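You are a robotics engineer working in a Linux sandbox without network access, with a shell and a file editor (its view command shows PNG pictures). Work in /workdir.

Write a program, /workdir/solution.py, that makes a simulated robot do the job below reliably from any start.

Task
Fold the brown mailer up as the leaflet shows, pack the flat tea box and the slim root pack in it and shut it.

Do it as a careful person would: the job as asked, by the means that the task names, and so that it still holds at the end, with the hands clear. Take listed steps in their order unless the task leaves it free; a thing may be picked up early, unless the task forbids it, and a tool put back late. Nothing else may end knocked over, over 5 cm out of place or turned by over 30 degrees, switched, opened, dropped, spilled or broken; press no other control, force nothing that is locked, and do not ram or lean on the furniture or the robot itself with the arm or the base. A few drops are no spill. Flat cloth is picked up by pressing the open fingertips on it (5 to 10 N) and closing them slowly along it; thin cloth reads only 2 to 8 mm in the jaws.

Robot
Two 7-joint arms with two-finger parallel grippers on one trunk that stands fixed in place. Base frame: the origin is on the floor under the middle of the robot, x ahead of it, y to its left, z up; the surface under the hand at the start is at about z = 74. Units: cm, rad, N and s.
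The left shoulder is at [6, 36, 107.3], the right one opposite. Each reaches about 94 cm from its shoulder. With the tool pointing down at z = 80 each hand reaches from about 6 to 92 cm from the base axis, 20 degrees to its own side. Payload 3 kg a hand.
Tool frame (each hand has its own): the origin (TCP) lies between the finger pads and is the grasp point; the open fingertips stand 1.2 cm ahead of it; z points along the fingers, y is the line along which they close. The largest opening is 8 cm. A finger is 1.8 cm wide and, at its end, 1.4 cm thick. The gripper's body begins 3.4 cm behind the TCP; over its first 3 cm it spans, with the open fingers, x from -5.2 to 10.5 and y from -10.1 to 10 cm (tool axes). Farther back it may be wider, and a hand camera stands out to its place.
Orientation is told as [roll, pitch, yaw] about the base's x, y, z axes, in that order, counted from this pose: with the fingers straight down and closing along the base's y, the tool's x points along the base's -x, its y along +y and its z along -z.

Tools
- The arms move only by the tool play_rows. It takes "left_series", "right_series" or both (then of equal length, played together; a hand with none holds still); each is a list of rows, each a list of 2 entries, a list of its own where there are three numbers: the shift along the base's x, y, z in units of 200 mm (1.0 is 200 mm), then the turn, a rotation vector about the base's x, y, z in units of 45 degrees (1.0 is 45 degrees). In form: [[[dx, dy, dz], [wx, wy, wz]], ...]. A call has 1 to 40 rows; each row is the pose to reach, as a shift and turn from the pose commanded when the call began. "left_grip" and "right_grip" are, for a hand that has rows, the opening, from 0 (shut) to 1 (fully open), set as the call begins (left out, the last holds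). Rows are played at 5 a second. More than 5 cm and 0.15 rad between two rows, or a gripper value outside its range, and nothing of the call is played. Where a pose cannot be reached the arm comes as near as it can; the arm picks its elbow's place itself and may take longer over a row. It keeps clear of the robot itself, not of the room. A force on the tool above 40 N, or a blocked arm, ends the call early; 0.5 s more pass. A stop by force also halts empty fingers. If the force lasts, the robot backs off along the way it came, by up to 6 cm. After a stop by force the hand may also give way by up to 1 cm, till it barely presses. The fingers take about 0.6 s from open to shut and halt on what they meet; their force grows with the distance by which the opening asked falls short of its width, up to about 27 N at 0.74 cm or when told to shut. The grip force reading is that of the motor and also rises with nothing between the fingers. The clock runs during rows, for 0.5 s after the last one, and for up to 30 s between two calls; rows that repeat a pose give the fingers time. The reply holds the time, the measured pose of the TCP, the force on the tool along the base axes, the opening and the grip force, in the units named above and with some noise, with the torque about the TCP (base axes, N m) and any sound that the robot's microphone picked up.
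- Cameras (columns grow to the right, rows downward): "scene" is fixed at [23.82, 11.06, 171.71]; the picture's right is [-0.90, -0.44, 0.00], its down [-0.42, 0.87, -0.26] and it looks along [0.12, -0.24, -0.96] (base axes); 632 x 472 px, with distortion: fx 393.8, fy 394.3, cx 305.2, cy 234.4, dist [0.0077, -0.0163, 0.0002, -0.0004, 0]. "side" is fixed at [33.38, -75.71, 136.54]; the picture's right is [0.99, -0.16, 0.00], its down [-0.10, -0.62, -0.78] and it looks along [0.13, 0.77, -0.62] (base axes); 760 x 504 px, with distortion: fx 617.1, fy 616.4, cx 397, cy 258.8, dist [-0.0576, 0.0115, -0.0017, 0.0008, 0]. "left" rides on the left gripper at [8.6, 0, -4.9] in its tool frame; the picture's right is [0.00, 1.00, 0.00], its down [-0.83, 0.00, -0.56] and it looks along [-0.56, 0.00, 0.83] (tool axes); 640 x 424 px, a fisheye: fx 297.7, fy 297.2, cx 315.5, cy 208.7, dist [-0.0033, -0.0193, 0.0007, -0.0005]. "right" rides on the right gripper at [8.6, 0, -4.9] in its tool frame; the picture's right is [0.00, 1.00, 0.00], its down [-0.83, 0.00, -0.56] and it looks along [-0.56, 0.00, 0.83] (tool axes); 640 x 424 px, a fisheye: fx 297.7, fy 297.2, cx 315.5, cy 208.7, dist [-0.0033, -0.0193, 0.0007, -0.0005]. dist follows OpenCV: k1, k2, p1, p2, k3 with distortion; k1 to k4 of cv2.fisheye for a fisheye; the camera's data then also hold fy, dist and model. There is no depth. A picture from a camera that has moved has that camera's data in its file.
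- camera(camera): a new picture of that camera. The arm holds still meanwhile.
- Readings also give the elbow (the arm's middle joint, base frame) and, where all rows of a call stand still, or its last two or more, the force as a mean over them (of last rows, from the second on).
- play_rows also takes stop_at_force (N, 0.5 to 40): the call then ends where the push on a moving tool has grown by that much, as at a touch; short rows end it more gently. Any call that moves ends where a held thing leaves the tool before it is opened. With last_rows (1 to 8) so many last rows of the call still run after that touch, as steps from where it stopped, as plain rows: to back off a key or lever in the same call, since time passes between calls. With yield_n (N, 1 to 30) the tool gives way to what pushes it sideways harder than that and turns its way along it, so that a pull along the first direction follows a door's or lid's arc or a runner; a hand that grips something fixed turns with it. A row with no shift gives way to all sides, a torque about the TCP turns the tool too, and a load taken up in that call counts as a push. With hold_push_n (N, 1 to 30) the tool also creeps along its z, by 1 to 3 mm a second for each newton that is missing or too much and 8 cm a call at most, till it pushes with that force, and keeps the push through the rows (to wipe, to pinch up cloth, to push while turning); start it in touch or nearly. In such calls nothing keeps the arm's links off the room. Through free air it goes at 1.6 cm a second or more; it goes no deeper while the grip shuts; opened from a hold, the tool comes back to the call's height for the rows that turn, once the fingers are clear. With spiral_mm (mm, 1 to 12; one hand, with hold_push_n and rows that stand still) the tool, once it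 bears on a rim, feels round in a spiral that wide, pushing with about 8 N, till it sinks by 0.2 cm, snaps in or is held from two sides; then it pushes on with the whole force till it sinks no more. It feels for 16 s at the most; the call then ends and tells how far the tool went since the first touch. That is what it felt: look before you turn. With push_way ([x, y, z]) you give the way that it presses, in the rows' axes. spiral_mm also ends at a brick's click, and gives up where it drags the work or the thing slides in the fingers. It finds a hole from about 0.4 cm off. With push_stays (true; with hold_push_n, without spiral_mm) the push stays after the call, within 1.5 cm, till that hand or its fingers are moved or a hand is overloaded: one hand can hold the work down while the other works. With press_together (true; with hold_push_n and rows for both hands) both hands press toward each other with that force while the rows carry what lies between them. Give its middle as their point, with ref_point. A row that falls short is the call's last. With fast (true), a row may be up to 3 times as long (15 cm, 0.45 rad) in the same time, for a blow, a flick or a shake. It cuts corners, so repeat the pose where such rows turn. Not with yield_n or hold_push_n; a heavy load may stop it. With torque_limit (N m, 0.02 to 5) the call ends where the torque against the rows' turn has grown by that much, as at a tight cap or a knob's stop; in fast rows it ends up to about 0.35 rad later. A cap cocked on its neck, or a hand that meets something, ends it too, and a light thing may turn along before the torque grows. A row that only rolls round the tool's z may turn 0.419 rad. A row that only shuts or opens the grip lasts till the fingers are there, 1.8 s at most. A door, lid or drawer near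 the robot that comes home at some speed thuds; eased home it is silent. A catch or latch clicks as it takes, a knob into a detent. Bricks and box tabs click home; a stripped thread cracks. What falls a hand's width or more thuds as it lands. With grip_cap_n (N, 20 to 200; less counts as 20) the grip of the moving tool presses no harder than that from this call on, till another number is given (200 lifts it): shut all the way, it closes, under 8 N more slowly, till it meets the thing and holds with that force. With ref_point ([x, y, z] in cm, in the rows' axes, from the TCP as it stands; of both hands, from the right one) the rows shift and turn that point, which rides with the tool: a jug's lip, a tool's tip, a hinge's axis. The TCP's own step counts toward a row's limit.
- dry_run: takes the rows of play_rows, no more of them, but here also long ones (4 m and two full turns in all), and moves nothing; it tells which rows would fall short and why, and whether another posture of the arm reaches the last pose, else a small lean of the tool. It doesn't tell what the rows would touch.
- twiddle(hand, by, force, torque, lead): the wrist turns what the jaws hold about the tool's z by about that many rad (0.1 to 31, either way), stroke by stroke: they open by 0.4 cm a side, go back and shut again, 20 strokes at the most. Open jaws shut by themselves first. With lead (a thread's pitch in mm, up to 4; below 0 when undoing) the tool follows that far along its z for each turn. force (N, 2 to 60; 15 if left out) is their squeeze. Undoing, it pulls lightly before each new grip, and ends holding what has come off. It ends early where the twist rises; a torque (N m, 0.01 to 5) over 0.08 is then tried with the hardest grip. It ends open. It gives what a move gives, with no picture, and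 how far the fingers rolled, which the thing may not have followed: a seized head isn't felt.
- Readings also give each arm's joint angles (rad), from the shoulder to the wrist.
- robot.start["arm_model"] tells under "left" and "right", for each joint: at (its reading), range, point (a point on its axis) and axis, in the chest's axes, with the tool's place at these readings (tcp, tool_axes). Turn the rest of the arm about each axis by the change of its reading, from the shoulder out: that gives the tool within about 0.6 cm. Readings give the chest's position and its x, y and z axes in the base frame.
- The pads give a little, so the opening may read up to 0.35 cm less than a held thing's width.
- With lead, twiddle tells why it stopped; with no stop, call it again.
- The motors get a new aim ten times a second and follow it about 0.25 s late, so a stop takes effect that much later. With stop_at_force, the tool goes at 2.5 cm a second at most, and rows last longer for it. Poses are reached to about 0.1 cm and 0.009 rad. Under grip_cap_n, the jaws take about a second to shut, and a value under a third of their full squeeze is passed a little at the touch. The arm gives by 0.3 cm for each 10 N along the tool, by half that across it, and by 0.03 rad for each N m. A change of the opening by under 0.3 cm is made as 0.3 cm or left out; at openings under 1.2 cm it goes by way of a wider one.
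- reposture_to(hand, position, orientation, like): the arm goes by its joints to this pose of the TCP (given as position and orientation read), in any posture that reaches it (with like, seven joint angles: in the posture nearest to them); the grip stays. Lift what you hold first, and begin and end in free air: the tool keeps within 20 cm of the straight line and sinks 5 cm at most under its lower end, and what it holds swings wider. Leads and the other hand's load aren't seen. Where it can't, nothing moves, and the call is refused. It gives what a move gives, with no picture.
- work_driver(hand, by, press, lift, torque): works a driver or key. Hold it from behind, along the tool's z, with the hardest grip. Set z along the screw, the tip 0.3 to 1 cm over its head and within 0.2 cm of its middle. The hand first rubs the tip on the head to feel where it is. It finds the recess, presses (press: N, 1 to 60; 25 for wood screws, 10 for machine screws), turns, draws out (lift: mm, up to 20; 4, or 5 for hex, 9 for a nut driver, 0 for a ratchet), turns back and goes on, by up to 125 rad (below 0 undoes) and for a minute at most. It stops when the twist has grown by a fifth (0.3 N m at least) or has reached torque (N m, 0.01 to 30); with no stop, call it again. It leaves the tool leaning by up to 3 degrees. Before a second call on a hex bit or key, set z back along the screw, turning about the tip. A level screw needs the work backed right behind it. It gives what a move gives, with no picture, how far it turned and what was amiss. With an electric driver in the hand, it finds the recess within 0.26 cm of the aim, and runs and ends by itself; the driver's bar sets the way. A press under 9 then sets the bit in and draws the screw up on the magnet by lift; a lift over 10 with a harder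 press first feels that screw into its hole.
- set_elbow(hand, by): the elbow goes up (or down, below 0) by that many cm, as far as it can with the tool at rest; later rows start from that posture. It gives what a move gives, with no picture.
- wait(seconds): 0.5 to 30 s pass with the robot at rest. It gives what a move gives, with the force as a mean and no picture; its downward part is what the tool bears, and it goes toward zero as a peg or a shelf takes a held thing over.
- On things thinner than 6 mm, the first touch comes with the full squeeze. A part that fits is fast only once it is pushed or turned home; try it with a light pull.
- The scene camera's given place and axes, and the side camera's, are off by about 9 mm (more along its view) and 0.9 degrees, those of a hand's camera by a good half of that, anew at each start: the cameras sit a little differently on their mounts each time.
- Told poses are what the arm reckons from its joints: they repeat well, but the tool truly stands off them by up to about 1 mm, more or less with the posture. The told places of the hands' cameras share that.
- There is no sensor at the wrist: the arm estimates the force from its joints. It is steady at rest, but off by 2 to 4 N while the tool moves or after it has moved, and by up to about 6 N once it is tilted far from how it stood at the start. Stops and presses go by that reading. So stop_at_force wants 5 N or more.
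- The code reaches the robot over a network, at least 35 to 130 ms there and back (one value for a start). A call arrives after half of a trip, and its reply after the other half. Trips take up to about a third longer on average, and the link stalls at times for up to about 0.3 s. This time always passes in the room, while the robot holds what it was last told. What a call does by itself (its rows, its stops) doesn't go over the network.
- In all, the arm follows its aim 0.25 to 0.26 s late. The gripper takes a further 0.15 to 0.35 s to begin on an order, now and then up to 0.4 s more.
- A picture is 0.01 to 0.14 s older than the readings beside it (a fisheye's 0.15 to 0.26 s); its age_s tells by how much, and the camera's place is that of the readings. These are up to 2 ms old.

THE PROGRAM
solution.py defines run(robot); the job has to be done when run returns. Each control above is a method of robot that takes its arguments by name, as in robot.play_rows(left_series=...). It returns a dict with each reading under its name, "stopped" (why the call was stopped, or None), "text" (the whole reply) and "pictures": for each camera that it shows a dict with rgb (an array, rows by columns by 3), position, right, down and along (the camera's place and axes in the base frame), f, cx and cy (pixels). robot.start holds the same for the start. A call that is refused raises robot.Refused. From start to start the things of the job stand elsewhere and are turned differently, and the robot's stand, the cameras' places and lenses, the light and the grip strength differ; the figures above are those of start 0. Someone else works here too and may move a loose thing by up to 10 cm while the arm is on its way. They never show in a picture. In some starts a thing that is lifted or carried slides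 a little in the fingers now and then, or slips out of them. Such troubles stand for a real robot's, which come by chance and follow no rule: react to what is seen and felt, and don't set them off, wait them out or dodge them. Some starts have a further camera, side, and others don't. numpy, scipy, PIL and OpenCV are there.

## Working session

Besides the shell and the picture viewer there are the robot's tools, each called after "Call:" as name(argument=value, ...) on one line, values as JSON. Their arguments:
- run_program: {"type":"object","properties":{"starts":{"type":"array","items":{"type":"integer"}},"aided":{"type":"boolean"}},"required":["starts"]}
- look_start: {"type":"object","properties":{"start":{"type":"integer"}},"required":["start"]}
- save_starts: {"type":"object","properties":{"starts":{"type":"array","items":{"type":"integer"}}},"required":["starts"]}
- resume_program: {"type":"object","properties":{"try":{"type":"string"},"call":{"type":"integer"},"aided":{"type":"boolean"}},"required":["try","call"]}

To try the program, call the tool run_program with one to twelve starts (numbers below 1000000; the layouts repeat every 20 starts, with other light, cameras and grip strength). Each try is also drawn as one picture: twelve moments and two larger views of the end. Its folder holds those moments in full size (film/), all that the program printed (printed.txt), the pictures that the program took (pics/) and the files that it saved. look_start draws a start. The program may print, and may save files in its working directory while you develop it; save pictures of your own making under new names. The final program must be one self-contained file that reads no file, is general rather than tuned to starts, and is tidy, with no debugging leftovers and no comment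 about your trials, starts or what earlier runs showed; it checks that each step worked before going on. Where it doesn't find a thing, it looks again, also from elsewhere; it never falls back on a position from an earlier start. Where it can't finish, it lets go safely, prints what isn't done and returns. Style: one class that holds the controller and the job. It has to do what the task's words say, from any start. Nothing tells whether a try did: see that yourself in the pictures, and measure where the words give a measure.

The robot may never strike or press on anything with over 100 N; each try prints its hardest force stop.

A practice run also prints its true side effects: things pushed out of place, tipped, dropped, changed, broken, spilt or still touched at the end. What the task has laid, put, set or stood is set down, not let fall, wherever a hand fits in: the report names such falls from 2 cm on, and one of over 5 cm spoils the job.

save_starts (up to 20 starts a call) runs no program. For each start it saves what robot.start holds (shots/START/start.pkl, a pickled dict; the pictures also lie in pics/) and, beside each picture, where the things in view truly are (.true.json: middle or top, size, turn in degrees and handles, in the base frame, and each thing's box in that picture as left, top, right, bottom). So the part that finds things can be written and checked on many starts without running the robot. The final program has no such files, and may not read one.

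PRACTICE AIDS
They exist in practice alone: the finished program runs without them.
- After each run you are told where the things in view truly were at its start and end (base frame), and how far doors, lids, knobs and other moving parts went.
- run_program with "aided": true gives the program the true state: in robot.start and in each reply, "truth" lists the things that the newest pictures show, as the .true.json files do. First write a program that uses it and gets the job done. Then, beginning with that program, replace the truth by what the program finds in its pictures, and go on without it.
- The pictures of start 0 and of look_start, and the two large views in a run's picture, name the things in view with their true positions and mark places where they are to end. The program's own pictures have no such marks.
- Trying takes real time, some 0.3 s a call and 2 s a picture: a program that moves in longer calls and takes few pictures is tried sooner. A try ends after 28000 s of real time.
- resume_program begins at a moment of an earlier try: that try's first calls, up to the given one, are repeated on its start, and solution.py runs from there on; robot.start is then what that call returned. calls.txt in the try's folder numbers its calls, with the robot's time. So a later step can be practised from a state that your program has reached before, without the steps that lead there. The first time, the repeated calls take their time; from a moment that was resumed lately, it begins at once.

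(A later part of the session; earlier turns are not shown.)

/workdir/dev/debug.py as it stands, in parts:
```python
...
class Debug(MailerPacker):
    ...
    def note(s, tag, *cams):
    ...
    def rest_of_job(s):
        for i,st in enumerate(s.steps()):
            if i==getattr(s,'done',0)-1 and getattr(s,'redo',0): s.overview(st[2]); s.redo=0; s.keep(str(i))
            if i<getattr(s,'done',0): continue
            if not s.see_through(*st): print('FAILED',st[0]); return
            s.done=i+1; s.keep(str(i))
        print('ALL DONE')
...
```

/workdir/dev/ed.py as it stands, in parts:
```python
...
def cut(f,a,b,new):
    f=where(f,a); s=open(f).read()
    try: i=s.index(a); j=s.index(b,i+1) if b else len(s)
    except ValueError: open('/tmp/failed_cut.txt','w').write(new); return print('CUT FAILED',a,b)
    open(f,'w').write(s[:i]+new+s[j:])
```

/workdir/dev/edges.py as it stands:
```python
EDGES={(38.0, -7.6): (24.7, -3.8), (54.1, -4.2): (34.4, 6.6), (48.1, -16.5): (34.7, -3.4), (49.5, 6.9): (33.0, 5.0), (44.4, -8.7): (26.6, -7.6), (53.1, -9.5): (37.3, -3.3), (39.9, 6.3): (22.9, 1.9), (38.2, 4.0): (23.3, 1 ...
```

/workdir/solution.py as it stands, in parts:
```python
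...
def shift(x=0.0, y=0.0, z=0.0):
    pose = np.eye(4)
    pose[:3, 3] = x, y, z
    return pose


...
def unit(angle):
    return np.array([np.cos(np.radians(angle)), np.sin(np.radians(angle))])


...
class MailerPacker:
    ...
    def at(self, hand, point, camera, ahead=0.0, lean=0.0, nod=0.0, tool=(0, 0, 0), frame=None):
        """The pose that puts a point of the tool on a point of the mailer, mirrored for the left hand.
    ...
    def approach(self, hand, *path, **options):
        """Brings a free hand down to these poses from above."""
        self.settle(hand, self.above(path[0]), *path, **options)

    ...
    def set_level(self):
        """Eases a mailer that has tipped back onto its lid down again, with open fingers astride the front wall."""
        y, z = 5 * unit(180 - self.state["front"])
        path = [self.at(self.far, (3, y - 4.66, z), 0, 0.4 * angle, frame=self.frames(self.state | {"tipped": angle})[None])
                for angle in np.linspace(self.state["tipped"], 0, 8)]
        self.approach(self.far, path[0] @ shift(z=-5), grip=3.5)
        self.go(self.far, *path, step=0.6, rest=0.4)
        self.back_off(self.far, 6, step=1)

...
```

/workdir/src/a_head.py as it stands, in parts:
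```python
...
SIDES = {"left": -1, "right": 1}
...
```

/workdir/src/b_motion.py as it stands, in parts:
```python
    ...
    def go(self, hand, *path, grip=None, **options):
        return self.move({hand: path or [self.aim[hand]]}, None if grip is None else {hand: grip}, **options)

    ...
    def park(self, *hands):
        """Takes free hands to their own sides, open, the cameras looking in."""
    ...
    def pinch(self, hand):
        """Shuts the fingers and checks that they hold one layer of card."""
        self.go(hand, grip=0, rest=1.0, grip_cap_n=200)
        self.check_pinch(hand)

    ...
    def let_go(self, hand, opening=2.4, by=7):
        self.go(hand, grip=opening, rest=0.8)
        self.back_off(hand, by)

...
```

```bash
cd /workdir && cat src/e_top.py; cat mk.py; cat dev/t2.py
```

```text
    # ---------------------------------------------------------------- the job

    def steps(self):
        """The job in the leaflet's order: each step's name, action, the folds it leaves and their tolerance."""
        yield "find the mailer", self.survey, {}, 0
        yield "stand the front wall up", self.fold_front, {"front": 80}, 15
        yield "fold the back wall and the tuck flap", self.fold_back, {"back": 75, "lid": -72, "tuck": 70}, 20
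        for side in (self.near, self.far):
            folds = {f"{side} {panel}": 90 for panel in ("front ear", "back ear", "outer", "top", "inner")}
            yield f"lock the {side} wall", partial(self.lock_side, side), folds | {"front": 88, "back": 88}, 25
        for level, name in enumerate(GOODS):
            yield f"pack the {name}", partial(self.pack, name, level), {}, 0
        for side in SIDES:
            yield f"fold the {side} wing", partial(self.fold_wing, side), {f"{side} wing": 94}, 12
        yield "raise the lid", self.raise_lid, {"lid": 12}, 20
        yield "shut the lid", self.shut, {"lid": 90, "tuck": 90}, 10

    def attempt(self, name, action):
        try:
            action()
        except (RuntimeError, self.robot.Refused) as trouble:
            print(f"{name}: {trouble}")
            self.note("trouble", "scene")
            return False
        return True

    def withdraw(self, hand):
        """Lets go of whatever the hand holds and backs away from it."""
        self.aim[hand] = self.pose(hand)
        if self.aim[hand][2, 3] < HEIGHT + 25:
            if self.width(hand) > 0.1:
                self.go(hand, grip=max(self.width(hand) + 0.6, 2.4), rest=0.8)
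            self.back_off(hand, 8, step=1)

    def review(self, folds):
        """Sees what a step has left, and sets the mailer level if it has tipped."""
        for _ in range(3):
            self.overview(folds)
            if self.state["tipped"] < 15:
                return
            self.set_level()
        raise RuntimeError("the mailer has tipped over")

    def see_through(self, name, action, folds, tolerance):
        """Does a step, again if need be, till the pictures show its folds."""
        for _ in range(5):
            done = self.attempt(name, action)
            if not done:
                for hand in SIDES:
                    self.attempt("let go", partial(self.withdraw, hand))
            if self.bench is not None and not self.attempt(name, partial(self.review, folds)):
                return False
            if done and all(abs(self.state[fold] - angle) < tolerance for fold, angle in folds.items()):
                return True
        return False

    def run(self):
        steps = self.steps()
        for step in steps:
            if not self.see_through(*step):
                print("Not done:", ", ".join(name for name, *_ in (step, *steps)))
                return
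        print("The mailer is folded, packed and shut.")


def run(robot):
    MailerPacker(robot).run()
#!/usr/bin/env python3
"""mk.py [trial.py [RUN tag N]] : no args = final program"""
import sys,glob,re
s=''.join(open(f).read() for f in sorted(glob.glob('/workdir/src/*.py')))
a=sys.argv[1:]
if a:
    s+=open('/workdir/dev/debug.py').read()+open(a[0]).read()
    s+='\nKEPT=%r\nN0=%s\n'%((open(min(glob.glob(f'/workdir/runs/{a[1]}*/**/keep_{a[2]}.pkl',recursive=True),key=len),'rb').read(),a[3]) if len(a)>1 else (None,0))
else: s=re.sub(r'(?m)^ *self\.note\(.*\n','',s)
open('/workdir/solution.py','w').write(s); compile(s,'s','exec')
def trial(d):
    d.tries=3
    d.rest_of_job()
```

```bash
cd /workdir && sed -n 268,292p src/d_job.py; cat dev/debug.py; cat dev/ed.py; cat dev/nt; nproc
```

```text
        def span(y, z, ahead):
            return self.at(holder, (5.8, y, z), 0, ahead, 33, tool=(0.9, 0, TIP))

        self.go(hand, finger(13, 2, 14), finger(7.8, 4.2, 12), finger(7.8, 4.2, 6.3), grip=0)
        drag = (7.8, 4.2, 5.6), (7.4, 2.8, 5.5), (7.4, 1.7, 5.4), (7.4, 2.15, 5.5)
        self.go(hand, *[finger(*place) for place in drag], step=0.3)
        self.note("drag", hand, "scene")
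        self.go(holder, self.wall_grip(holder, 83))
        self.let_go(holder, 2, 4)
        self.settle(holder, span(-0.8, 7, 5), grip=8)
        self.go(holder, span(-0.8, 5.8, 5), span(0, 5.8, 5), span(0, 5.15, 1.2), step=0.2, rest=0.4)
        self.go(hand, finger(7.4, 2.4, 7), finger(7.4, 2.6, 12))
        self.note("span", hand, "scene")

    def roll_wall(self, hand):
        """Rolls the side wall over the ears with the open fingers and comes down astride it."""
        self.settle(hand, self.scoop(hand, 23, 12, 25, 5), self.scoop(hand, 24, 3.2, 30, 5), grip=5)
        sweep = (19.5, 3.2, 33), (14.8, 3.6, 38), (12.3, 3.95, 38), (10.3, 3.95, 38), (9.05, 3.2, 38)
        self.go(hand, *[self.scoop(hand, *place, 5) for place in sweep], step=1, rest=0.2)
        self.note("over", hand)
        if self.force(hand) > 18:
            raise RuntimeError("the wall does not roll")
        descent = (8.25, 3.8, 38), (8.1, 3.2, 16), (8.1, 2.2, 6)
        self.go(hand, *[self.scoop(hand, *place, 4) for place in descent], grip=4, step=0.5, rest=0.2)
        self.note("down", hand)


import pickle, traceback, builtins
def print(*a, loud=False):
    with open('notes.txt', 'a') as f: builtins.print(*a, file=f)
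    if loud or not (str(a[0])[0].isdigit() or str(a[0]).startswith(('KEEP', '  >>'))): builtins.print(*a)
np.set_printoptions(precision=2, suppress=True, linewidth=200)
class Spy:
    def __init__(s, r): s.r = r; s.log = []; s.start = r.start; s.Refused = r.Refused; s.truth = {}; s.n = 0
    def __getattr__(s, k):
        def f(**a):
            if s.n > 1100: raise ValueError('too many calls')
            o = getattr(s.r, k)(**a); s.n += 1
            for t in o.get('truth') or []: s.truth[t['name'].replace('brown mailer ', '')] = t
            if 'left_joint angles' in o and k != 'dry_run':
                s.log.append({'n': s.n, **{q: v for q, v in o.items() if q not in ('pictures', 'truth', 'text')}})
                e = [l[:150] for l in o['text'].split('\n') if not l.startswith(('left_', 'right_', 'chest', 't:', 'left joints', 'right joints')) and 'as much as was asked' not in l and 'stops so far' not in l]
                if e: print('  >>', s.n, o['t'], e)
            return o
        return f
AB = {'front wall': 'f', 'back wall': 'b', 'lid': 'l', 'tuck flap': 't'}
for _s in SIDES:
    for _k, _a in (('front ear', 'fe'), ('back ear', 'be'), ('outer wall', 'o'), ('wall top', 'p'), ('inner wall', 'i'), ('lid wing', 'w')): AB[f'{_s} {_k}'] = _s[0].upper() + _a
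class Debug(MailerPacker):
    quiet = ()
    def __init__(s, robot):
        super().__init__(Spy(robot)); s.shown = {}
    def note(s, tag, *cams):
        if s.quiet is True or tag in s.quiet: return
        for c in cams: s.robot.camera(camera=c)
        T, s.robot.truth = s.robot.truth, {}
        out = f"{s.robot.n} {tag}"; m = T.get('brown mailer')
        if m:
            e = apply(np.linalg.inv(s.box), m['centre']); out += f" e({e[0]:.2f},{e[1]:.2f},{wrap(m['yaw']-s.state['yaw']):.1f})" + (f" tilt{m['tilt']}" if m['tilt'] else '')
        for wall, key in (('back wall', 'back'), ('front wall', 'front')):
            kids = [k for k in T if k.endswith(key + ' ear')]
            if m and wall not in T and kids:
                st = {**s.state, 'x': m['centre'][0], 'y': m['centre'][1], 'yaw': m['yaw'], kids[0]: T[kids[0]]['now']}
                T[wall] = {'now': min(range(40, 110), key=lambda b: np.linalg.norm(apply(s.frames({**st, key: b})[kids[0]], [-2.75, 2.0, 0]) - T[kids[0]]['centre']))}
        for k, a in AB.items():
            if k in T and abs(T[k]['now'] - s.shown.get(k, 0)) > 1.5: s.shown[k] = T[k]['now']; out += f" {a}{T[k]['now']:.0f}"
        for k in ('flat tea box', 'slim root pack'):
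            if k in T and s.__dict__.get('faces'):
                g = apply(np.linalg.inv(s.box), T[k]['centre'])
                if np.abs(g - s.shown.get(k, 0)).max() > 0.25: s.shown[k] = g; out += f" {k[5:8]}({g[0]:.1f},{g[1]:.1f},{g[2]:.1f},{wrap(T[k]['yaw']-s.state['yaw'],180):.0f},t{T[k].get('tilt')})"
        for h in SIDES:
            F = s.box[:3, :3].T @ s.reading[h + '_contact_force']
            if np.linalg.norm(F) > 6.5: out += f" F{h[0]}({F[0]:.0f},{F[1]:.0f},{F[2]:.0f})"
        print(out)
    def true_box(s):
        s.robot.camera(camera='scene'); s.robot.camera(camera='left'); m=s.robot.truth['brown mailer']; s.state.update(x=m['centre'][0],y=m['centre'][1],yaw=m['yaw'])
    def see_through(s,name,action,*a):
        n=[0]
        def act():
            n[0]+=1
            if n[0]>getattr(s,'tries',9) +3*('pack' in name): raise ValueError('no retry '+name)
            action()
        return super().see_through(name,act,*a)
    def rest_of_job(s):
        for i,st in enumerate(s.steps()):
            if i==getattr(s,'done',0)-1 and getattr(s,'redo',0): s.overview(st[2]); s.redo=0; s.keep(str(i))
            if i<getattr(s,'done',0): continue
            if not s.see_through(*st): print('FAILED',st[0]); return
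            s.done=i+1; s.keep(str(i))
        print('ALL DONE')
    def keep(s, tag=''):
        print('KEEP', tag, s.robot.n, s.reading['t'])
        pickle.dump({k: v for k, v in s.__dict__.items() if k not in ('robot', 'rim', 'reading')}, open(f'keep_{tag}.pkl', 'wb'))
def run(robot):
    if KEPT: robot.start = {**robot.start, **robot.wait(seconds=0.5)}
    d = Debug(robot)
    if KEPT: d.__dict__.update(pickle.loads(KEPT)); d.robot.n = N0 + 1; d.aim = {h: d.pose(h) for h in SIDES}
    try: trial(d)
    except Exception: print("EXC", [f"{f.name}:{f.lineno}" for f in traceback.extract_tb(__import__("sys").exc_info()[2])[2:]], traceback.format_exc().split("\n")[-2][:200])
    pickle.dump(d.robot.log, open('log.pkl', 'wb'))
import os; os.chdir('/workdir')
A,B,C,D,F=['src/'+f for f in ('a_head.py','b_motion.py','c_vision.py','d_job.py','e_top.py')]
def where(f,a): return next((g for g in (f,A,B,C,D,F) if a in open(g).read()),f)
def sub(f,a,b,n=1):
    f=where(f,a); s=open(f).read()
    if s.count(a)==n or (n==0 and a in s): open(f,'w').write(s.replace(a,b))
    else: print('EDIT FAILED',f,s.count(a),a[:80])
def cut(f,a,b,new):
    f=where(f,a); s=open(f).read()
    try: i=s.index(a); j=s.index(b,i+1) if b else len(s)
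    except ValueError: open('/tmp/failed_cut.txt','w').write(new); return print('CUT FAILED',a,b)
    open(f,'w').write(s[:i]+new+s[j:])
#!/bin/bash
# nt RUN [from-regex [n]] : notes without the e(...) column
sed -E 's/ e\(-?0\.[0-3][0-9],-?0\.[0-3][0-9],-?[01]\.[0-9]\)//; s/; the commanded pose.*//; s/  +/ /g' $(ls -d /workdir/runs/$1* | head -1)/notes.txt | grep -m1 -A${3:-999} -E "${2:-.}" | cut -c1-160
2
```

```bash
cd /workdir && cat > /tmp/e.py <<'EOF'
exec(open('/workdir/dev/ed.py').read())
cut(D,"        y, z = 5 * unit(180 - self.state[\"front\"])","        self.approach(self.far, path[0] @ shift(z=-5)",
'''        y, z = 5 * unit(180 - self.state["front"])
        frames = {angle: self.frames(self.state | {"tipped": angle})[None]
                  for angle in np.linspace(self.state["tipped"], 0, 8)}
        path = [self.at(self.far, (3, y - 4.66, z), 0, 0.4 * angle, frame=frame) for angle, frame in frames.items()]
''')
EOF
python3 /tmp/e.py; ./mk.py && awk 'length>120 {print FILENAME": "FNR}' solution.py; ./mk.py dev/t2.py && timeout 500 python3 dev/post.py 1 4 2>&1 | tail -30
```

```text
                    ~~~~^^^^^^^^^^^^^^^
    return list(map(*args))
  File "/workdir/dev/post.py", line 86, in rec
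    out=sys.stdout; sys.stdout=open(os.devnull,'w'); r=fake.one(n); sys.stdout=out; return r
                                                       ~~~~~~~~^^^
  File "/workdir/dev/fake.py", line 101, in one
    d=D(F); trial(d); return F.bad,d.robot.log,d.marks,F.leaf
            ~~~~~^^^
  File "solution.py", line 1279, in trial
  File "solution.py", line 1264, in rest_of_job
  File "solution.py", line 1259, in see_through
  File "solution.py", line 1181, in see_through
  File "solution.py", line 1154, in attempt
  File "solution.py", line 1257, in act
ValueError: no retry find the mailer
"""

The above exception was the direct cause of the following exception:

Traceback (most recent call last):
  File "/workdir/dev/post.py", line 107, in <module>
    pool=Pool(2); res=pool.map(rec,N); E=[r[0] for r in res]; print('time',res[0][1][-1]['t'],'calls',res[0][1][-1]['n'])
                      ~~~~~~~~^^^^^^^
ValueError: no retry find the mailer
```

```bash
cd /workdir && cat dev/fake.py
```

```text
"""kinematic check of solution.py (debug build) without physics: fake.py [-v] layouts..."""
import sys,os; os.environ['OMP_NUM_THREADS']='1'; sys.path.insert(0,'/workdir/dev')
exec(compile(open('/workdir/solution.py').read(),'solution.py','exec'))
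from geo import truth
from edges import EDGES
import kin, lib
os.chdir('/tmp'); cv2.setNumThreads(1)
def seg(a,b,r,k): return [(*p,r) for p in np.linspace(a,b,k)]
HB=lib.BOXES[:6]
HP=np.concatenate([np.stack(np.meshgrid(*[np.linspace(a,b,int((b-a)/2.5)+2) for a,b in B]),-1).reshape(-1,3) for B in HB])
def body(arm,q):
    x,R,P,A=arm.fk(q); d=A[4]*np.sign(A[4]@(P[4]-P[3])); sg=A[5]*arm.sg; z=R[:,2]; w=x-z*((x-P[4])@z)
    S=seg(P[1],P[2],6.5,5)+seg(P[3]-6*A[3],P[3]+6*A[3],6.5,3)+seg(P[4]-38.4*d,P[4]-23*d,5.6,4)+seg(P[4]-20*d+4*sg,P[4]-5*d+9.5*sg,3.6,6)+seg(P[4]-1*sg,P[4]+8.8*sg,4.7,4)+seg(P[4],w,4.5,3)+seg(w-4*z,w+7*z,4.6,5)
    return np.array(S),x,R
NAMES=['upper']*5+['elbow']*3+['fore']*4+['strut']*6+['j6']*4+['l6']*3+['l7']*5
def hd(pts,x,R):
    d=np.abs(((pts-x)@R)[:,None]-HB.mean(2))-(HB[...,1]-HB[...,0])/2
    return (np.linalg.norm(np.maximum(d,0),axis=2)+np.minimum(d.max(2),0)).min(1)
def clear(a,b):
    D=np.linalg.norm(a[0][:,None,:3]-b[0][:,:3],axis=2)-a[0][:,3:]-b[0][:,3]; i,j=np.unravel_index(D.argmin(),D.shape)
    o=[(D.min(),NAMES[i]+'/'+NAMES[j])]
    for u,v,f in ((a,b,'%s/hand'),(b,a,'hand/%s')):
        e=hd(u[0][:,:3],*v[1:])-u[0][:,3]; o.append((e.min(),f%NAMES[e.argmin()]))
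        if np.linalg.norm(u[1]-v[1])<26: o.append((hd(HP@u[2].T+u[1],*v[1:]).min(),'hands'))
    return min(o)
def trunk(b):
    H=HP@b[2].T+b[1]; return min((np.hypot(*b[0][:,:2].T)-b[0][:,3]).min(),np.hypot(*H[:,:2].T).min())-6.7
class Fake:
    Refused=KeyError
    def __init__(s,n):
        s.start=pickle.load(open(f'/workdir/shots/{n}/start.pkl','rb')); s.s=dict(s.start); s.s['text']='t: click'; s.bad={}
        s.arm={h:kin.Arm(h) for h in SIDES}; s.q={h:np.array(s.s[h+'_joint angles']) for h in SIDES}
        for h,a in s.arm.items(): a.sg=np.sign(a.ax[5][1])*SIDES[h]
        s.b={h:body(s.arm[h],s.q[h]) for h in SIDES}
    def flag(s,kind,v,info=''):
        f=sys._getframe(1); st=[]
        while f:
            if f.f_code.co_filename=='solution.py' and f.f_code.co_name not in ('f','move','go','settle','rise','back_off','both','bend','let_go','take_hold','press_down'): st.append(f'{f.f_code.co_name}:{f.f_lineno}')
            f=f.f_back
        k=(st[0],kind)
        if k not in s.bad or v<s.bad[k][0]: s.bad[k]=(v,info)
    def rows(s,h,series):
        S=np.array(series); R=(Rotation.from_rotvec(S[:,1]*np.pi/4)*Rotation.from_euler('xyz',s.s[h+'_orientation']))
        return s.s[h+'_position']+S[:,0]*20,R
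    def play_rows(s,**a):
        s.s=dict(s.s); s.s['stopped']='x' if 'stop_at_force' in a else None
        P={h:s.rows(h,a[h+'_series']) for h in SIDES if h+'_series' in a}; n=len(next(iter(P.values()))[0]); assert n<=40
        for i in range(n):
            if i and all(a[h+'_series'][i]==a[h+'_series'][i-1] for h in P): continue
            for h,(p,R) in P.items():
                q,e=s.arm[h].ik(s.q[h],p[i],R[i].as_matrix()@lib.R0,gain=0,it=3)
                if e>.1: q,e=s.arm[h].ik(q,p[i],R[i].as_matrix()@lib.R0,gain=0,it=40)
                jump=np.abs(q-s.q[h]).max(); s.q[h]=q; s.b[h]=body(s.arm[h],q); m=s.arm[h].margin(q)
                if e>.3: s.flag(h[0]+' SHORT',-e,f'j{m.argmin()+1}')
                elif m.min()<.04: s.flag(h[0]+' limit',m.min(),f'j{m.argmin()+1}')
                if jump>.6: s.flag(h[0]+' jump',-jump)
                if trunk(s.b[h])<0: s.flag(h[0]+' trunk',trunk(s.b[h]))
                B=s.b[h]; H=lib.HULL@B[2].T+B[1]; low=min((B[0][:,2]-B[0][:,3]).min(),H[:,2].min())-74
                if low<2.2: s.flag(h[0]+' low',low)
                pts=np.r_[B[0],np.c_[H,H[:,0]*0]]; L=apply(s.leaf,pts[:,:3]); dl=(np.linalg.norm(np.maximum(np.abs(L)-[20,.3,14.5],0),axis=1)-pts[:,3]).min()
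                if dl<3: s.flag(h[0]+' leaflet',dl)
            c=clear(s.b['left'],s.b['right'])
            if c[0]<(.5 if c[1]=='hands' else 1.5): s.flag('gap',*c)
        for h,(p,R) in P.items():
            s.s[h+'_position']=list(p[-1]+[0,0,.9*('stop_at_force' in a)]); s.s[h+'_orientation']=list(R[-1].as_euler('xyz')); s.s[h+'_joint angles']=s.q[h]
            if h+'_grip' in a: s.s[h+'_width']=4.7 if a.get('grip_cap_n')==20 else max(.29,a[h+'_grip']*8)
        s.s['t']=round(s.s['t']+.5+n*.2,1); return s.s
    def reposture_to(s,hand,position,orientation,like=None):
        s.q[hand],e=s.arm[hand].ik(np.array(like,float),np.array(position),Rotation.from_euler('xyz',orientation).as_matrix()@lib.R0,gain=0,it=30); s.b[hand]=body(s.arm[hand],s.q[hand])
        s.s={**s.s,hand+'_position':position,hand+'_orientation':orientation,hand+'_joint angles':s.q[hand]}; return s.s
    def camera(s,camera): return {'pictures':{camera:s.start['pictures'][camera]}}
    def dry_run(s,right_series):
        q=s.q['right']; p,R=s.rows('right',right_series)
        for i in range(len(p)): q,e=s.arm['right'].ik(q,p[i],R[i].as_matrix()@lib.R0,gain=0,it=30)
        return {'right hand would fall short':e>.3 or trunk(body(s.arm['right'],q))<0}
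    def wait(s,seconds): return s.s
def one(n):
    T=truth(n); m=T['brown mailer']; ex,ey=EDGES[tuple(m['centre'][:2])]; bench=shift(ex,0,74)@turn(z=ey-90); F=Fake(n)
    lf=T.get('leaflet') or {'centre':[ex+52,m['centre'][1],87.3],'yaw':ey-90}
    F.leaf=np.linalg.inv(shift(*lf['centre'])@turn(z=lf['yaw'])@turn(x=-28))
    P={k:shift(*T[t]['centre'])@turn(z=T[t]['yaw']) for k,t in (('root pack','slim root pack'),('tea box','flat tea box'))}
    room=np.min([(np.abs(apply(np.linalg.inv(P[k]),GRID)[...,:2])-np.array(GOODS[k])/2).max(2) for k in P]+[(np.abs(apply(np.linalg.inv(shift(*lf['centre'])@turn(z=lf['yaw'])),GRID)[...,:2])-[20,7]).max(2)],0).astype(np.float32)
    class D(Debug):
        quiet=True
        def look(s,c): return {'camera':c}
        def search(s,v,*a):
            if s.bench is None: s.state.update(x=m['centre'][0],y=m['centre'][1],yaw=m['yaw'])
        def fit(s,*a,**k): return 500
        def in_sight(s,*a): return True
        def measure(s,v,folds): s.state.update(folds if len(v)>1 else {})
        def force(s,h): return 12
        def patch(s,*a): return np.zeros((2,2,2))
        def track(s,v,k,poses,*a):
            return poses[0] if len(poses)<2 else s.box
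        def ground(s,*a): return 0
        def find_edge(s,*a): return bench
        def map_room(s,*a): s.room=room
        def find_good(s,v,k,*a): return P[k]
        def keep(s,t): s.marks=getattr(s,'marks',[])+[(round(s.state['x']),round(s.state['y']))]
    for k,v in OVER.items(): setattr(D,k,v)
    d=D(F); trial(d); return F.bad,d.robot.log,d.marks,F.leaf
OVER={}
if __name__=='__main__':
    from multiprocessing import Pool
    N=[int(a) for a in sys.argv[1:] if a.isdigit()] or list(range(20))
    out=sys.stdout; sys.stdout=open(os.devnull,'w'); res=Pool(2).map(one,N); sys.stdout=out
    pickle.dump(dict(zip(N,res)),open('/tmp/fake.pkl','wb'))
    for k in sorted({k for r in res for k in r[0]},key=lambda k:int(k[0].split(':')[1])):
        L=sorted((r[0][k],n) for n,r in zip(N,res) if k in r[0])
        print(*k,f'x{len(L)}',' '.join(f'{n}:{v:.1f}{i}' for (v,i),n in L[:3]))
```

```bash
cd /workdir && sed -i "s/        def in_sight(s,\*a): return True/        def in_sight(s,*a): return True\n        def cover(s,*a): return np.array([5000,0])/" dev/fake.py && timeout 500 python3 dev/post.py 1 4 2>&1 | tail -30
cat > dev/t9.py <<'EOF'
def trial(d):
    d.tries=3
    latch=d.latch_wall; once=[]
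    def latch_and_tip(hand):
        latch(hand)
        if once: return
        once.append(1); clicked=d.clicked
        d.park(*SIDES)
        h=d.far
        def grip(a): return d.at(h,(2,-4.66,4.5),0,0.4*a,frame=d.frames(d.state|{"tipped":a})[None])
        d.approach(h,grip(0)@shift(z=-6),grip=4)
        d.go(h,grip(0),step=1); d.pinch(h)
        def grip2(a): return d.at(h,(2,-4.66,4.5),0,0,frame=d.frames(d.state|{"tipped":a})[None])
        d.go(h,*[grip2(a) for a in range(0,37,4)],step=0.6,rest=1)
        d.note('tipped on purpose','scene')
        d.let_go(h,3,6)
        d.note('left','scene')
        d.clicked=clicked
    d.latch_wall=latch_and_tip
    d.rest_of_job()
EOF
./mk.py dev/t9.py
```

```text
time 834.1 calls 303
fold_front:622 r hull x2 1:0.82/16 4:0.82/16
fold_front:628 l hull x2 1:0.60/18 4:0.97/18
fold_front:629 l hull x2 1:0.99/18 4:1.37/18
crease_lid:694 r lim x2 1:-0.00/2 4:-0.00/2
fold_back:716 l hull x2 1:0.72/10 4:0.72/10
crease_wall:780 r hull x2 4:0.79/11 1:0.79/11
crease_wall:782 r hull x2 1:0.79/11 4:0.79/11
crease_wall:783 r hull x2 1:1.35/11 4:1.35/11
```

Call:
run_program(starts=[4], aided=true)

```text
start 4: the program ran to its end; ended at 45 s after 29 calls; force stops 0; side effects: none; picture: runs/084_start4/film.png
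truly, at the start (base frame, cm): brown mailer middle [44.4, -8.7, 74.2], turned -76.0 degrees; flat tea box middle [39.5, -33.8, 74.8], turned -168.0 degrees; brown mailer inside top [44.7, -8.6, 74.3], turned -76.0 degrees; slim root pack middle [44.6, 17.1, 74.8], turned 179.0 degrees; brown mailer right inner wall middle [48.4, -25.2, 74.2], turned to 0.0 degrees (shut 90.0, open 0.0); brown mailer right wall top middle [47.7, -22.2, 74.2], turned to 0.0 degrees (shut 90.0, open 0.0); brown mailer right outer wall middle [46.9, -19.1, 74.2], turned to -0.0 degrees (shut 90.0, open 0.0); brown mailer right front ear middle [39.5, -19.7, 74.2], turned to -0.0 degrees (shut 90.0, open 0.0); brown mailer right back ear middle [53.8, -16.2, 74.2], turned to -0.0 degrees (shut 90.0, open 0.0); muslin middle [46.4, -52.9, 75.8], its own corners [[55.4, -55.3, 74.5], [52.2, -48.2, 74.1], [39.3, -45.5, 74.1], [42.2, -62.2, 74.1]], 23% lying open; brown mailer left lid wing middle [56.7, 3.3, 74.2], turned to -0.0 degrees (shut 90.0, open 0.0); brown mailer right lid wing middle [60.8, -13.6, 74.2], turned to -0.0 degrees (shut 90.0, open 0.0); leaflet middle [75.1, -18.4, 87.3], turned -110.0 degrees; brown mailer front wall middle [37.1, -10.5, 74.2], turned to 0.0 degrees (shut 90.0, open 0.0); brown mailer tuck flap middle [65.5, -3.5, 74.2], turned to 0.0 degrees (shut 90.0, open 0.0); brown mailer back wall middle [51.7, -6.9, 74.2], turned to -0.0 degrees (shut 90.0, open 0.0)
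truly, at the end (base frame, cm): brown mailer middle [44.4, -8.7, 74.2], turned -76.0 degrees; flat tea box middle [39.5, -33.8, 74.8], turned -168.0 degrees; brown mailer inside top [44.7, -8.6, 74.3], turned -76.0 degrees; slim root pack middle [44.6, 17.1, 74.8], turned 179.0 degrees; folded yellow t-shirt middle [53.3, 46.6, 76.9], turned -96.0 degrees; folded yellow t-shirt middle [55.0, 46.9, 74.9], turned -98.0 degrees; muslin middle [46.4, -52.9, 75.8], its own corners [[55.4, -55.3, 74.5], [52.2, -48.2, 74.1], [39.3, -45.5, 74.1], [42.2, -62.2, 74.1]], 23% lying open; brown mailer right inner wall middle [48.4, -25.2, 74.2], turned to 0.0 degrees (shut 90.0, open 0.0); brown mailer right wall top middle [47.7, -22.2, 74.2], turned to 0.0 degrees (shut 90.0, open 0.0); brown mailer right outer wall middle [46.9, -19.1, 74.2], turned to -0.0 degrees (shut 90.0, open 0.0); brown mailer right front ear middle [39.5, -19.7, 74.2], turned to -0.0 degrees (shut 90.0, open 0.0); brown mailer right back ear middle [53.8, -16.2, 74.2], turned to -0.0 degrees (shut 90.0, open 0.0); leaflet middle [75.1, -18.4, 87.3], turned -110.0 degrees; brown mailer right lid wing middle [60.8, -13.6, 74.2], turned to -0.0 degrees (shut 90.0, open 0.0); brown mailer front wall middle [37.1, -10.5, 74.2], turned to 0.0 degrees (shut 90.0, open 0.0); brown mailer left inner wall middle [40.3, 7.8, 74.2], turned to 0.0 degrees (shut 90.0, open 0.0)
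truly, parts that move: brown mailer right inner wall turns from 90 (shut) to 0 (open) degrees: 0 at the start, 0 to 0 on the way, 0 at the end; brown mailer right wall top turns from 90 (shut) to 0 (open) degrees: 0 at the start, 0 to 0 on the way, 0 at the end; brown mailer right outer wall turns from 90 (shut) to 0 (open) degrees: -0 at the start, -0 to -0 on the way, -0 at the end; brown mailer right front ear turns from 90 (shut) to 0 (open) degrees: -0 at the start, -0 to -0 on the way, -0 at the end; brown mailer right back ear turns from 90 (shut) to 0 (open) degrees: -0 at the start, -0 to -0 on the way, -0 at the end; brown mailer left lid wing turns from 90 (shut) to 0 (open) degrees: -0 at the start, -0 to -0 on the way, -0 at the end; brown mailer right lid wing turns from 90 (shut) to 0 (open) degrees: -0 at the start, -0 to -0 on the way, -0 at the end; brown mailer front wall turns from 90 (shut) to 0 (open) degrees: 0 at the start, 0 to 0 on the way, 0 at the end
EXC ['rest_of_job:1265', 'keep:1269'] AttributeError: Can't get local object 'trial.<locals>.latch_and_tip'
```

```bash
cd /workdir && sed -i "s/if k not in ('robot', 'rim', 'reading')}/if k not in ('robot', 'rim', 'reading') and not callable(v)}/" dev/debug.py && ./mk.py dev/t9.py
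```

```text
(no output)
```

Call:
run_program(starts=[4], aided=true)

```text
start 4: the program ran to its end; ended at 792 s after 426 calls; force stops 0; side effects: none; picture: runs/085_start4/film.png
truly, at the start (base frame, cm): brown mailer middle [44.4, -8.7, 74.2], turned -76.0 degrees; flat tea box middle [39.5, -33.8, 74.8], turned -168.0 degrees; brown mailer inside top [44.7, -8.6, 74.3], turned -76.0 degrees; slim root pack middle [44.6, 17.1, 74.8], turned 179.0 degrees; brown mailer right inner wall middle [48.4, -25.2, 74.2], turned to 0.0 degrees (shut 90.0, open 0.0); brown mailer right wall top middle [47.7, -22.2, 74.2], turned to 0.0 degrees (shut 90.0, open 0.0); brown mailer right outer wall middle [46.9, -19.1, 74.2], turned to -0.0 degrees (shut 90.0, open 0.0); brown mailer right front ear middle [39.5, -19.7, 74.2], turned to -0.0 degrees (shut 90.0, open 0.0); brown mailer right back ear middle [53.8, -16.2, 74.2], turned to -0.0 degrees (shut 90.0, open 0.0); muslin middle [46.4, -52.9, 75.8], its own corners [[55.4, -55.3, 74.5], [52.2, -48.2, 74.1], [39.3, -45.5, 74.1], [42.2, -62.2, 74.1]], 23% lying open; brown mailer left lid wing middle [56.7, 3.3, 74.2], turned to -0.0 degrees (shut 90.0, open 0.0); brown mailer right lid wing middle [60.8, -13.6, 74.2], turned to -0.0 degrees (shut 90.0, open 0.0); leaflet middle [75.1, -18.4, 87.3], turned -110.0 degrees; brown mailer front wall middle [37.1, -10.5, 74.2], turned to 0.0 degrees (shut 90.0, open 0.0); brown mailer tuck flap middle [65.5, -3.5, 74.2], turned to 0.0 degrees (shut 90.0, open 0.0); brown mailer back wall middle [51.7, -6.9, 74.2], turned to -0.0 degrees (shut 90.0, open 0.0)
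truly, at the end (base frame, cm): brown mailer middle [46.8, -7.6, 74.1], turned -98.0 degrees; flat tea box middle [46.8, -7.6, 75.1], turned -98.0 degrees; brown mailer inside top [47.2, -7.6, 74.3], turned -98.0 degrees; slim root pack middle [47.1, -8.2, 76.8], turned 83.0 degrees; folded yellow t-shirt middle [53.3, 46.6, 76.9], turned -96.0 degrees; folded yellow t-shirt middle [55.0, 46.9, 74.9], turned -98.0 degrees; muslin middle [46.4, -52.9, 75.8], its own corners [[55.4, -55.3, 74.5], [52.2, -48.2, 74.1], [39.3, -45.5, 74.1], [42.2, -62.2, 74.1]], 23% lying open; brown mailer right wall top middle [45.8, -15.0, 79.9], turned to 89.7 degrees (shut 90.0, open 0.0); brown mailer right outer wall middle [45.7, -15.4, 77.0], turned to 89.5 degrees (shut 90.0, open 0.0); brown mailer right back ear middle [48.3, -15.4, 76.8], turned to 89.4 degrees (shut 90.0, open 0.0); brown mailer right lid wing middle [46.0, -14.3, 77.6], turned to 88.9 degrees (shut 90.0, open 0.0); brown mailer right inner wall middle [45.8, -14.7, 77.1], turned to 89.5 degrees (shut 90.0, open 0.0); brown mailer right front ear middle [43.1, -14.7, 76.9], turned to 89.4 degrees (shut 90.0, open 0.0); brown mailer lid middle [46.8, -7.6, 79.6], turned to 91.5 degrees (shut 90.0, open 0.0); leaflet middle [75.1, -18.4, 87.3], turned -110.0 degrees; brown mailer back wall middle [51.3, -8.2, 77.0], turned to 91.3 degrees (shut 90.0, open 0.0)
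truly, parts that move: brown mailer right inner wall turns from 90 (shut) to 0 (open) degrees: 0 at the start, 0 to 111.3 on the way, 89.5 at the end; brown mailer right wall top turns from 90 (shut) to 0 (open) degrees: 0 at the start, -3.1 to 98.9 on the way, 89.7 at the end; brown mailer right outer wall turns from 90 (shut) to 0 (open) degrees: -0 at the start, -0 to 90.4 on the way, 89.5 at the end; brown mailer right front ear turns from 90 (shut) to 0 (open) degrees: -0 at the start, -9.1 to 151.6 on the way, 89.4 at the end; brown mailer right back ear turns from 90 (shut) to 0 (open) degrees: -0 at the start, -9.1 to 139.9 on the way, 89.4 at the end; brown mailer left lid wing turns from 90 (shut) to 0 (open) degrees: -0 at the start, -1.5 to 161.6 on the way, 93.2 at the end; brown mailer right lid wing turns from 90 (shut) to 0 (open) degrees: -0 at the start, -0 to 160.9 on the way, 88.9 at the end; brown mailer front wall turns from 90 (shut) to 0 (open) degrees: 0 at the start, 0 to 139.1 on the way, 89.1 at the end
ALL DONE
```

```bash
cd /workdir; dev/nt 085 'KEEP 2' 75
```

```text
KEEP 2 96 198.3
102 measured 2 0.003 88 70 -68 72 0 tilt1 f88 b72
105 ear Rfe152
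107 rest tilt1 Rfe85
110 ear tilt1 Rbe140
112 rest tilt1 b69 Rbe78
115 tipped tilt14 f78 Lo3 Lp3 Li3
120 hem tilt1 f86 Lo1 Lp1 Li1 Ro13 Rp14 Ri27
122 up tilt1 Rfe89 Rbe89 Ro90 Rp-3 Ri2 Fr(3,-6,1)
127 rest tilt1 Rfe85 Rbe78 Ro48 Rp1 Ri10
131 drag b89 Rbe91
139 span f88 b87 l-82 Rbe83 Fl(-1,-1,13)
142 over Rfe90 Rbe90 Ro90 Rp64 Ri22 Fl(-2,-1,13)
144 down Rp99 Ri39 Fl(-1,-1,12)
 >> 145 297.0 ['stopped in row 6 (right hand): the held thing left the tool
147 2.2 1.9 2.2 77.16 b82 Rp84 Ri80 Fl(2,-2,14)
149 1.5 1.9 0.92 77.18 Rp69 Ri111 Fl(-1,-0,14)
151 1.5 2 1.52 77.26 Rp71 Ri105 Fl(-1,-1,14)
153 0 2 0.92 77.27 Rp69 Ri111 Fl(-0,0,13)
155 0.8 2 0.92 77.27 Fl(-0,-0,13)
 >> 156 307.3 ['heard: click']
157 0.8 0.75 0.96 76.66 Rp83 Ri97 Fl(-1,-1,14) Fr(5,-1,18)
159 2 1.6 2.04 76.84 Rp87 Ri93 Fl(-1,-2,14)
161 2 0.7 2.04 76.58 f86 Rp90 Ri90 Fl(-1,-2,14) Fr(2,-1,18)
173 tipped on purpose e(-0.14,1.07,0.0) tilt36 f90 b88 l-75
176 left e(-0.07,1.38,0.0) tilt42
182 measured 6 0.005 91 86 -72 72 90 90 89 91 90 41 e(0.05,1.24,0.4) tilt42
190 measured 2 0.004 90 87 -71 72 90 90 89 85 90 0 l-72
KEEP 3 190 366.0
196 ear tilt1 Lfe154
198 rest tilt1 Lfe87
201 ear Lbe159
203 rest Lbe90
206 tipped tilt16
211 hem tilt1 Lo14 Lp14 Li25
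213 up tilt1 b85 Lfe90 Lo90 Lp-3 Li-0 Fr(-0,0,9)
218 rest b88 Lfe87 Lo48 Lp2 Li8
221 over Lfe90 Lo90 Lp68 Li18
223 down Lp99 Li38
 >> 224 435.0 ['stopped in row 6 (left hand): the held thing left the tool
226 2.2 1.9 2.24 77.17 Lp89 Li74
228 1.5 1.9 1.52 77.11 Lp74 Li99
230 1.5 2 1.56 77.19
232 0 2 0.92 77.17 Lp68 Li112
234 0.8 2 0.92 77.16
 >> 235 444.6 ['heard: click']
236 0.8 0.75 0.96 76.68 Lp82 Li98 Fl(-3,-2,17)
238 2 1.6 2.04 76.84 Lp87 Li93
240 2 0.7 2.04 76.59 Lp90 Li89 Fl(-1,-3,17)
249 flat l-74 Fr(2,-1,16)
255 measured 2 0.002 90 89 -74 72 90 83 88 89 90 0
KEEP 4 255 475.9
257 tea box 0.91 39.5 -34.0 12
259 tea box 0.98 39.5 -34.0 12
261 track 0.96 [0. 0. 0.] tea(26.9,-3.4,0.8,-71,t0) roo(-24.2,-4.9,0.8,-84,t0)
265 track 0.93 [ 0. -0.2 0. ] tea(0.0,0.0,8.7,-1,t0)
267 low 4.84 tilt2 tea(0.0,0.0,2.8,-1,t0)
281 measured 2 0.006 90 89 -72 70 0 tea(0.0,0.0,1.1,0,t0)
281 track 0.60 [-3.6 0.2 2. ]
289 measured 2 0.008 90 88 -75 72 0
KEEP 5 289 549.8
291 root pack 0.87 44.5 17.0 0
293 root pack 0.84 44.0 17.0 0
295 track 0.91 [-0.2 0. 0. ]
299 track 0.65 [-0.2 0. 0. ] roo(0.6,0.1,9.0,0,t0)
301 low 4.52 tilt1 roo(0.7,0.1,3.0,0,t0)
314 measured 2 0.006 90 89 -73 69 0
314 track 0.85 [0.2 0. 3.7]
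318 measured 2 0.003 89 88 -74 72 0
KEEP 6 318 605.6
329 wing l-118 Lw162
332 rest l-73 Lw94
341 measured 2 0.004 90 89 -73 72 91 0
KEEP 7 341 650.2
352 wing l-119 Rw161 roo(0.4,0.3,2.9,2,t0)
355 rest l-74 Rw93
```

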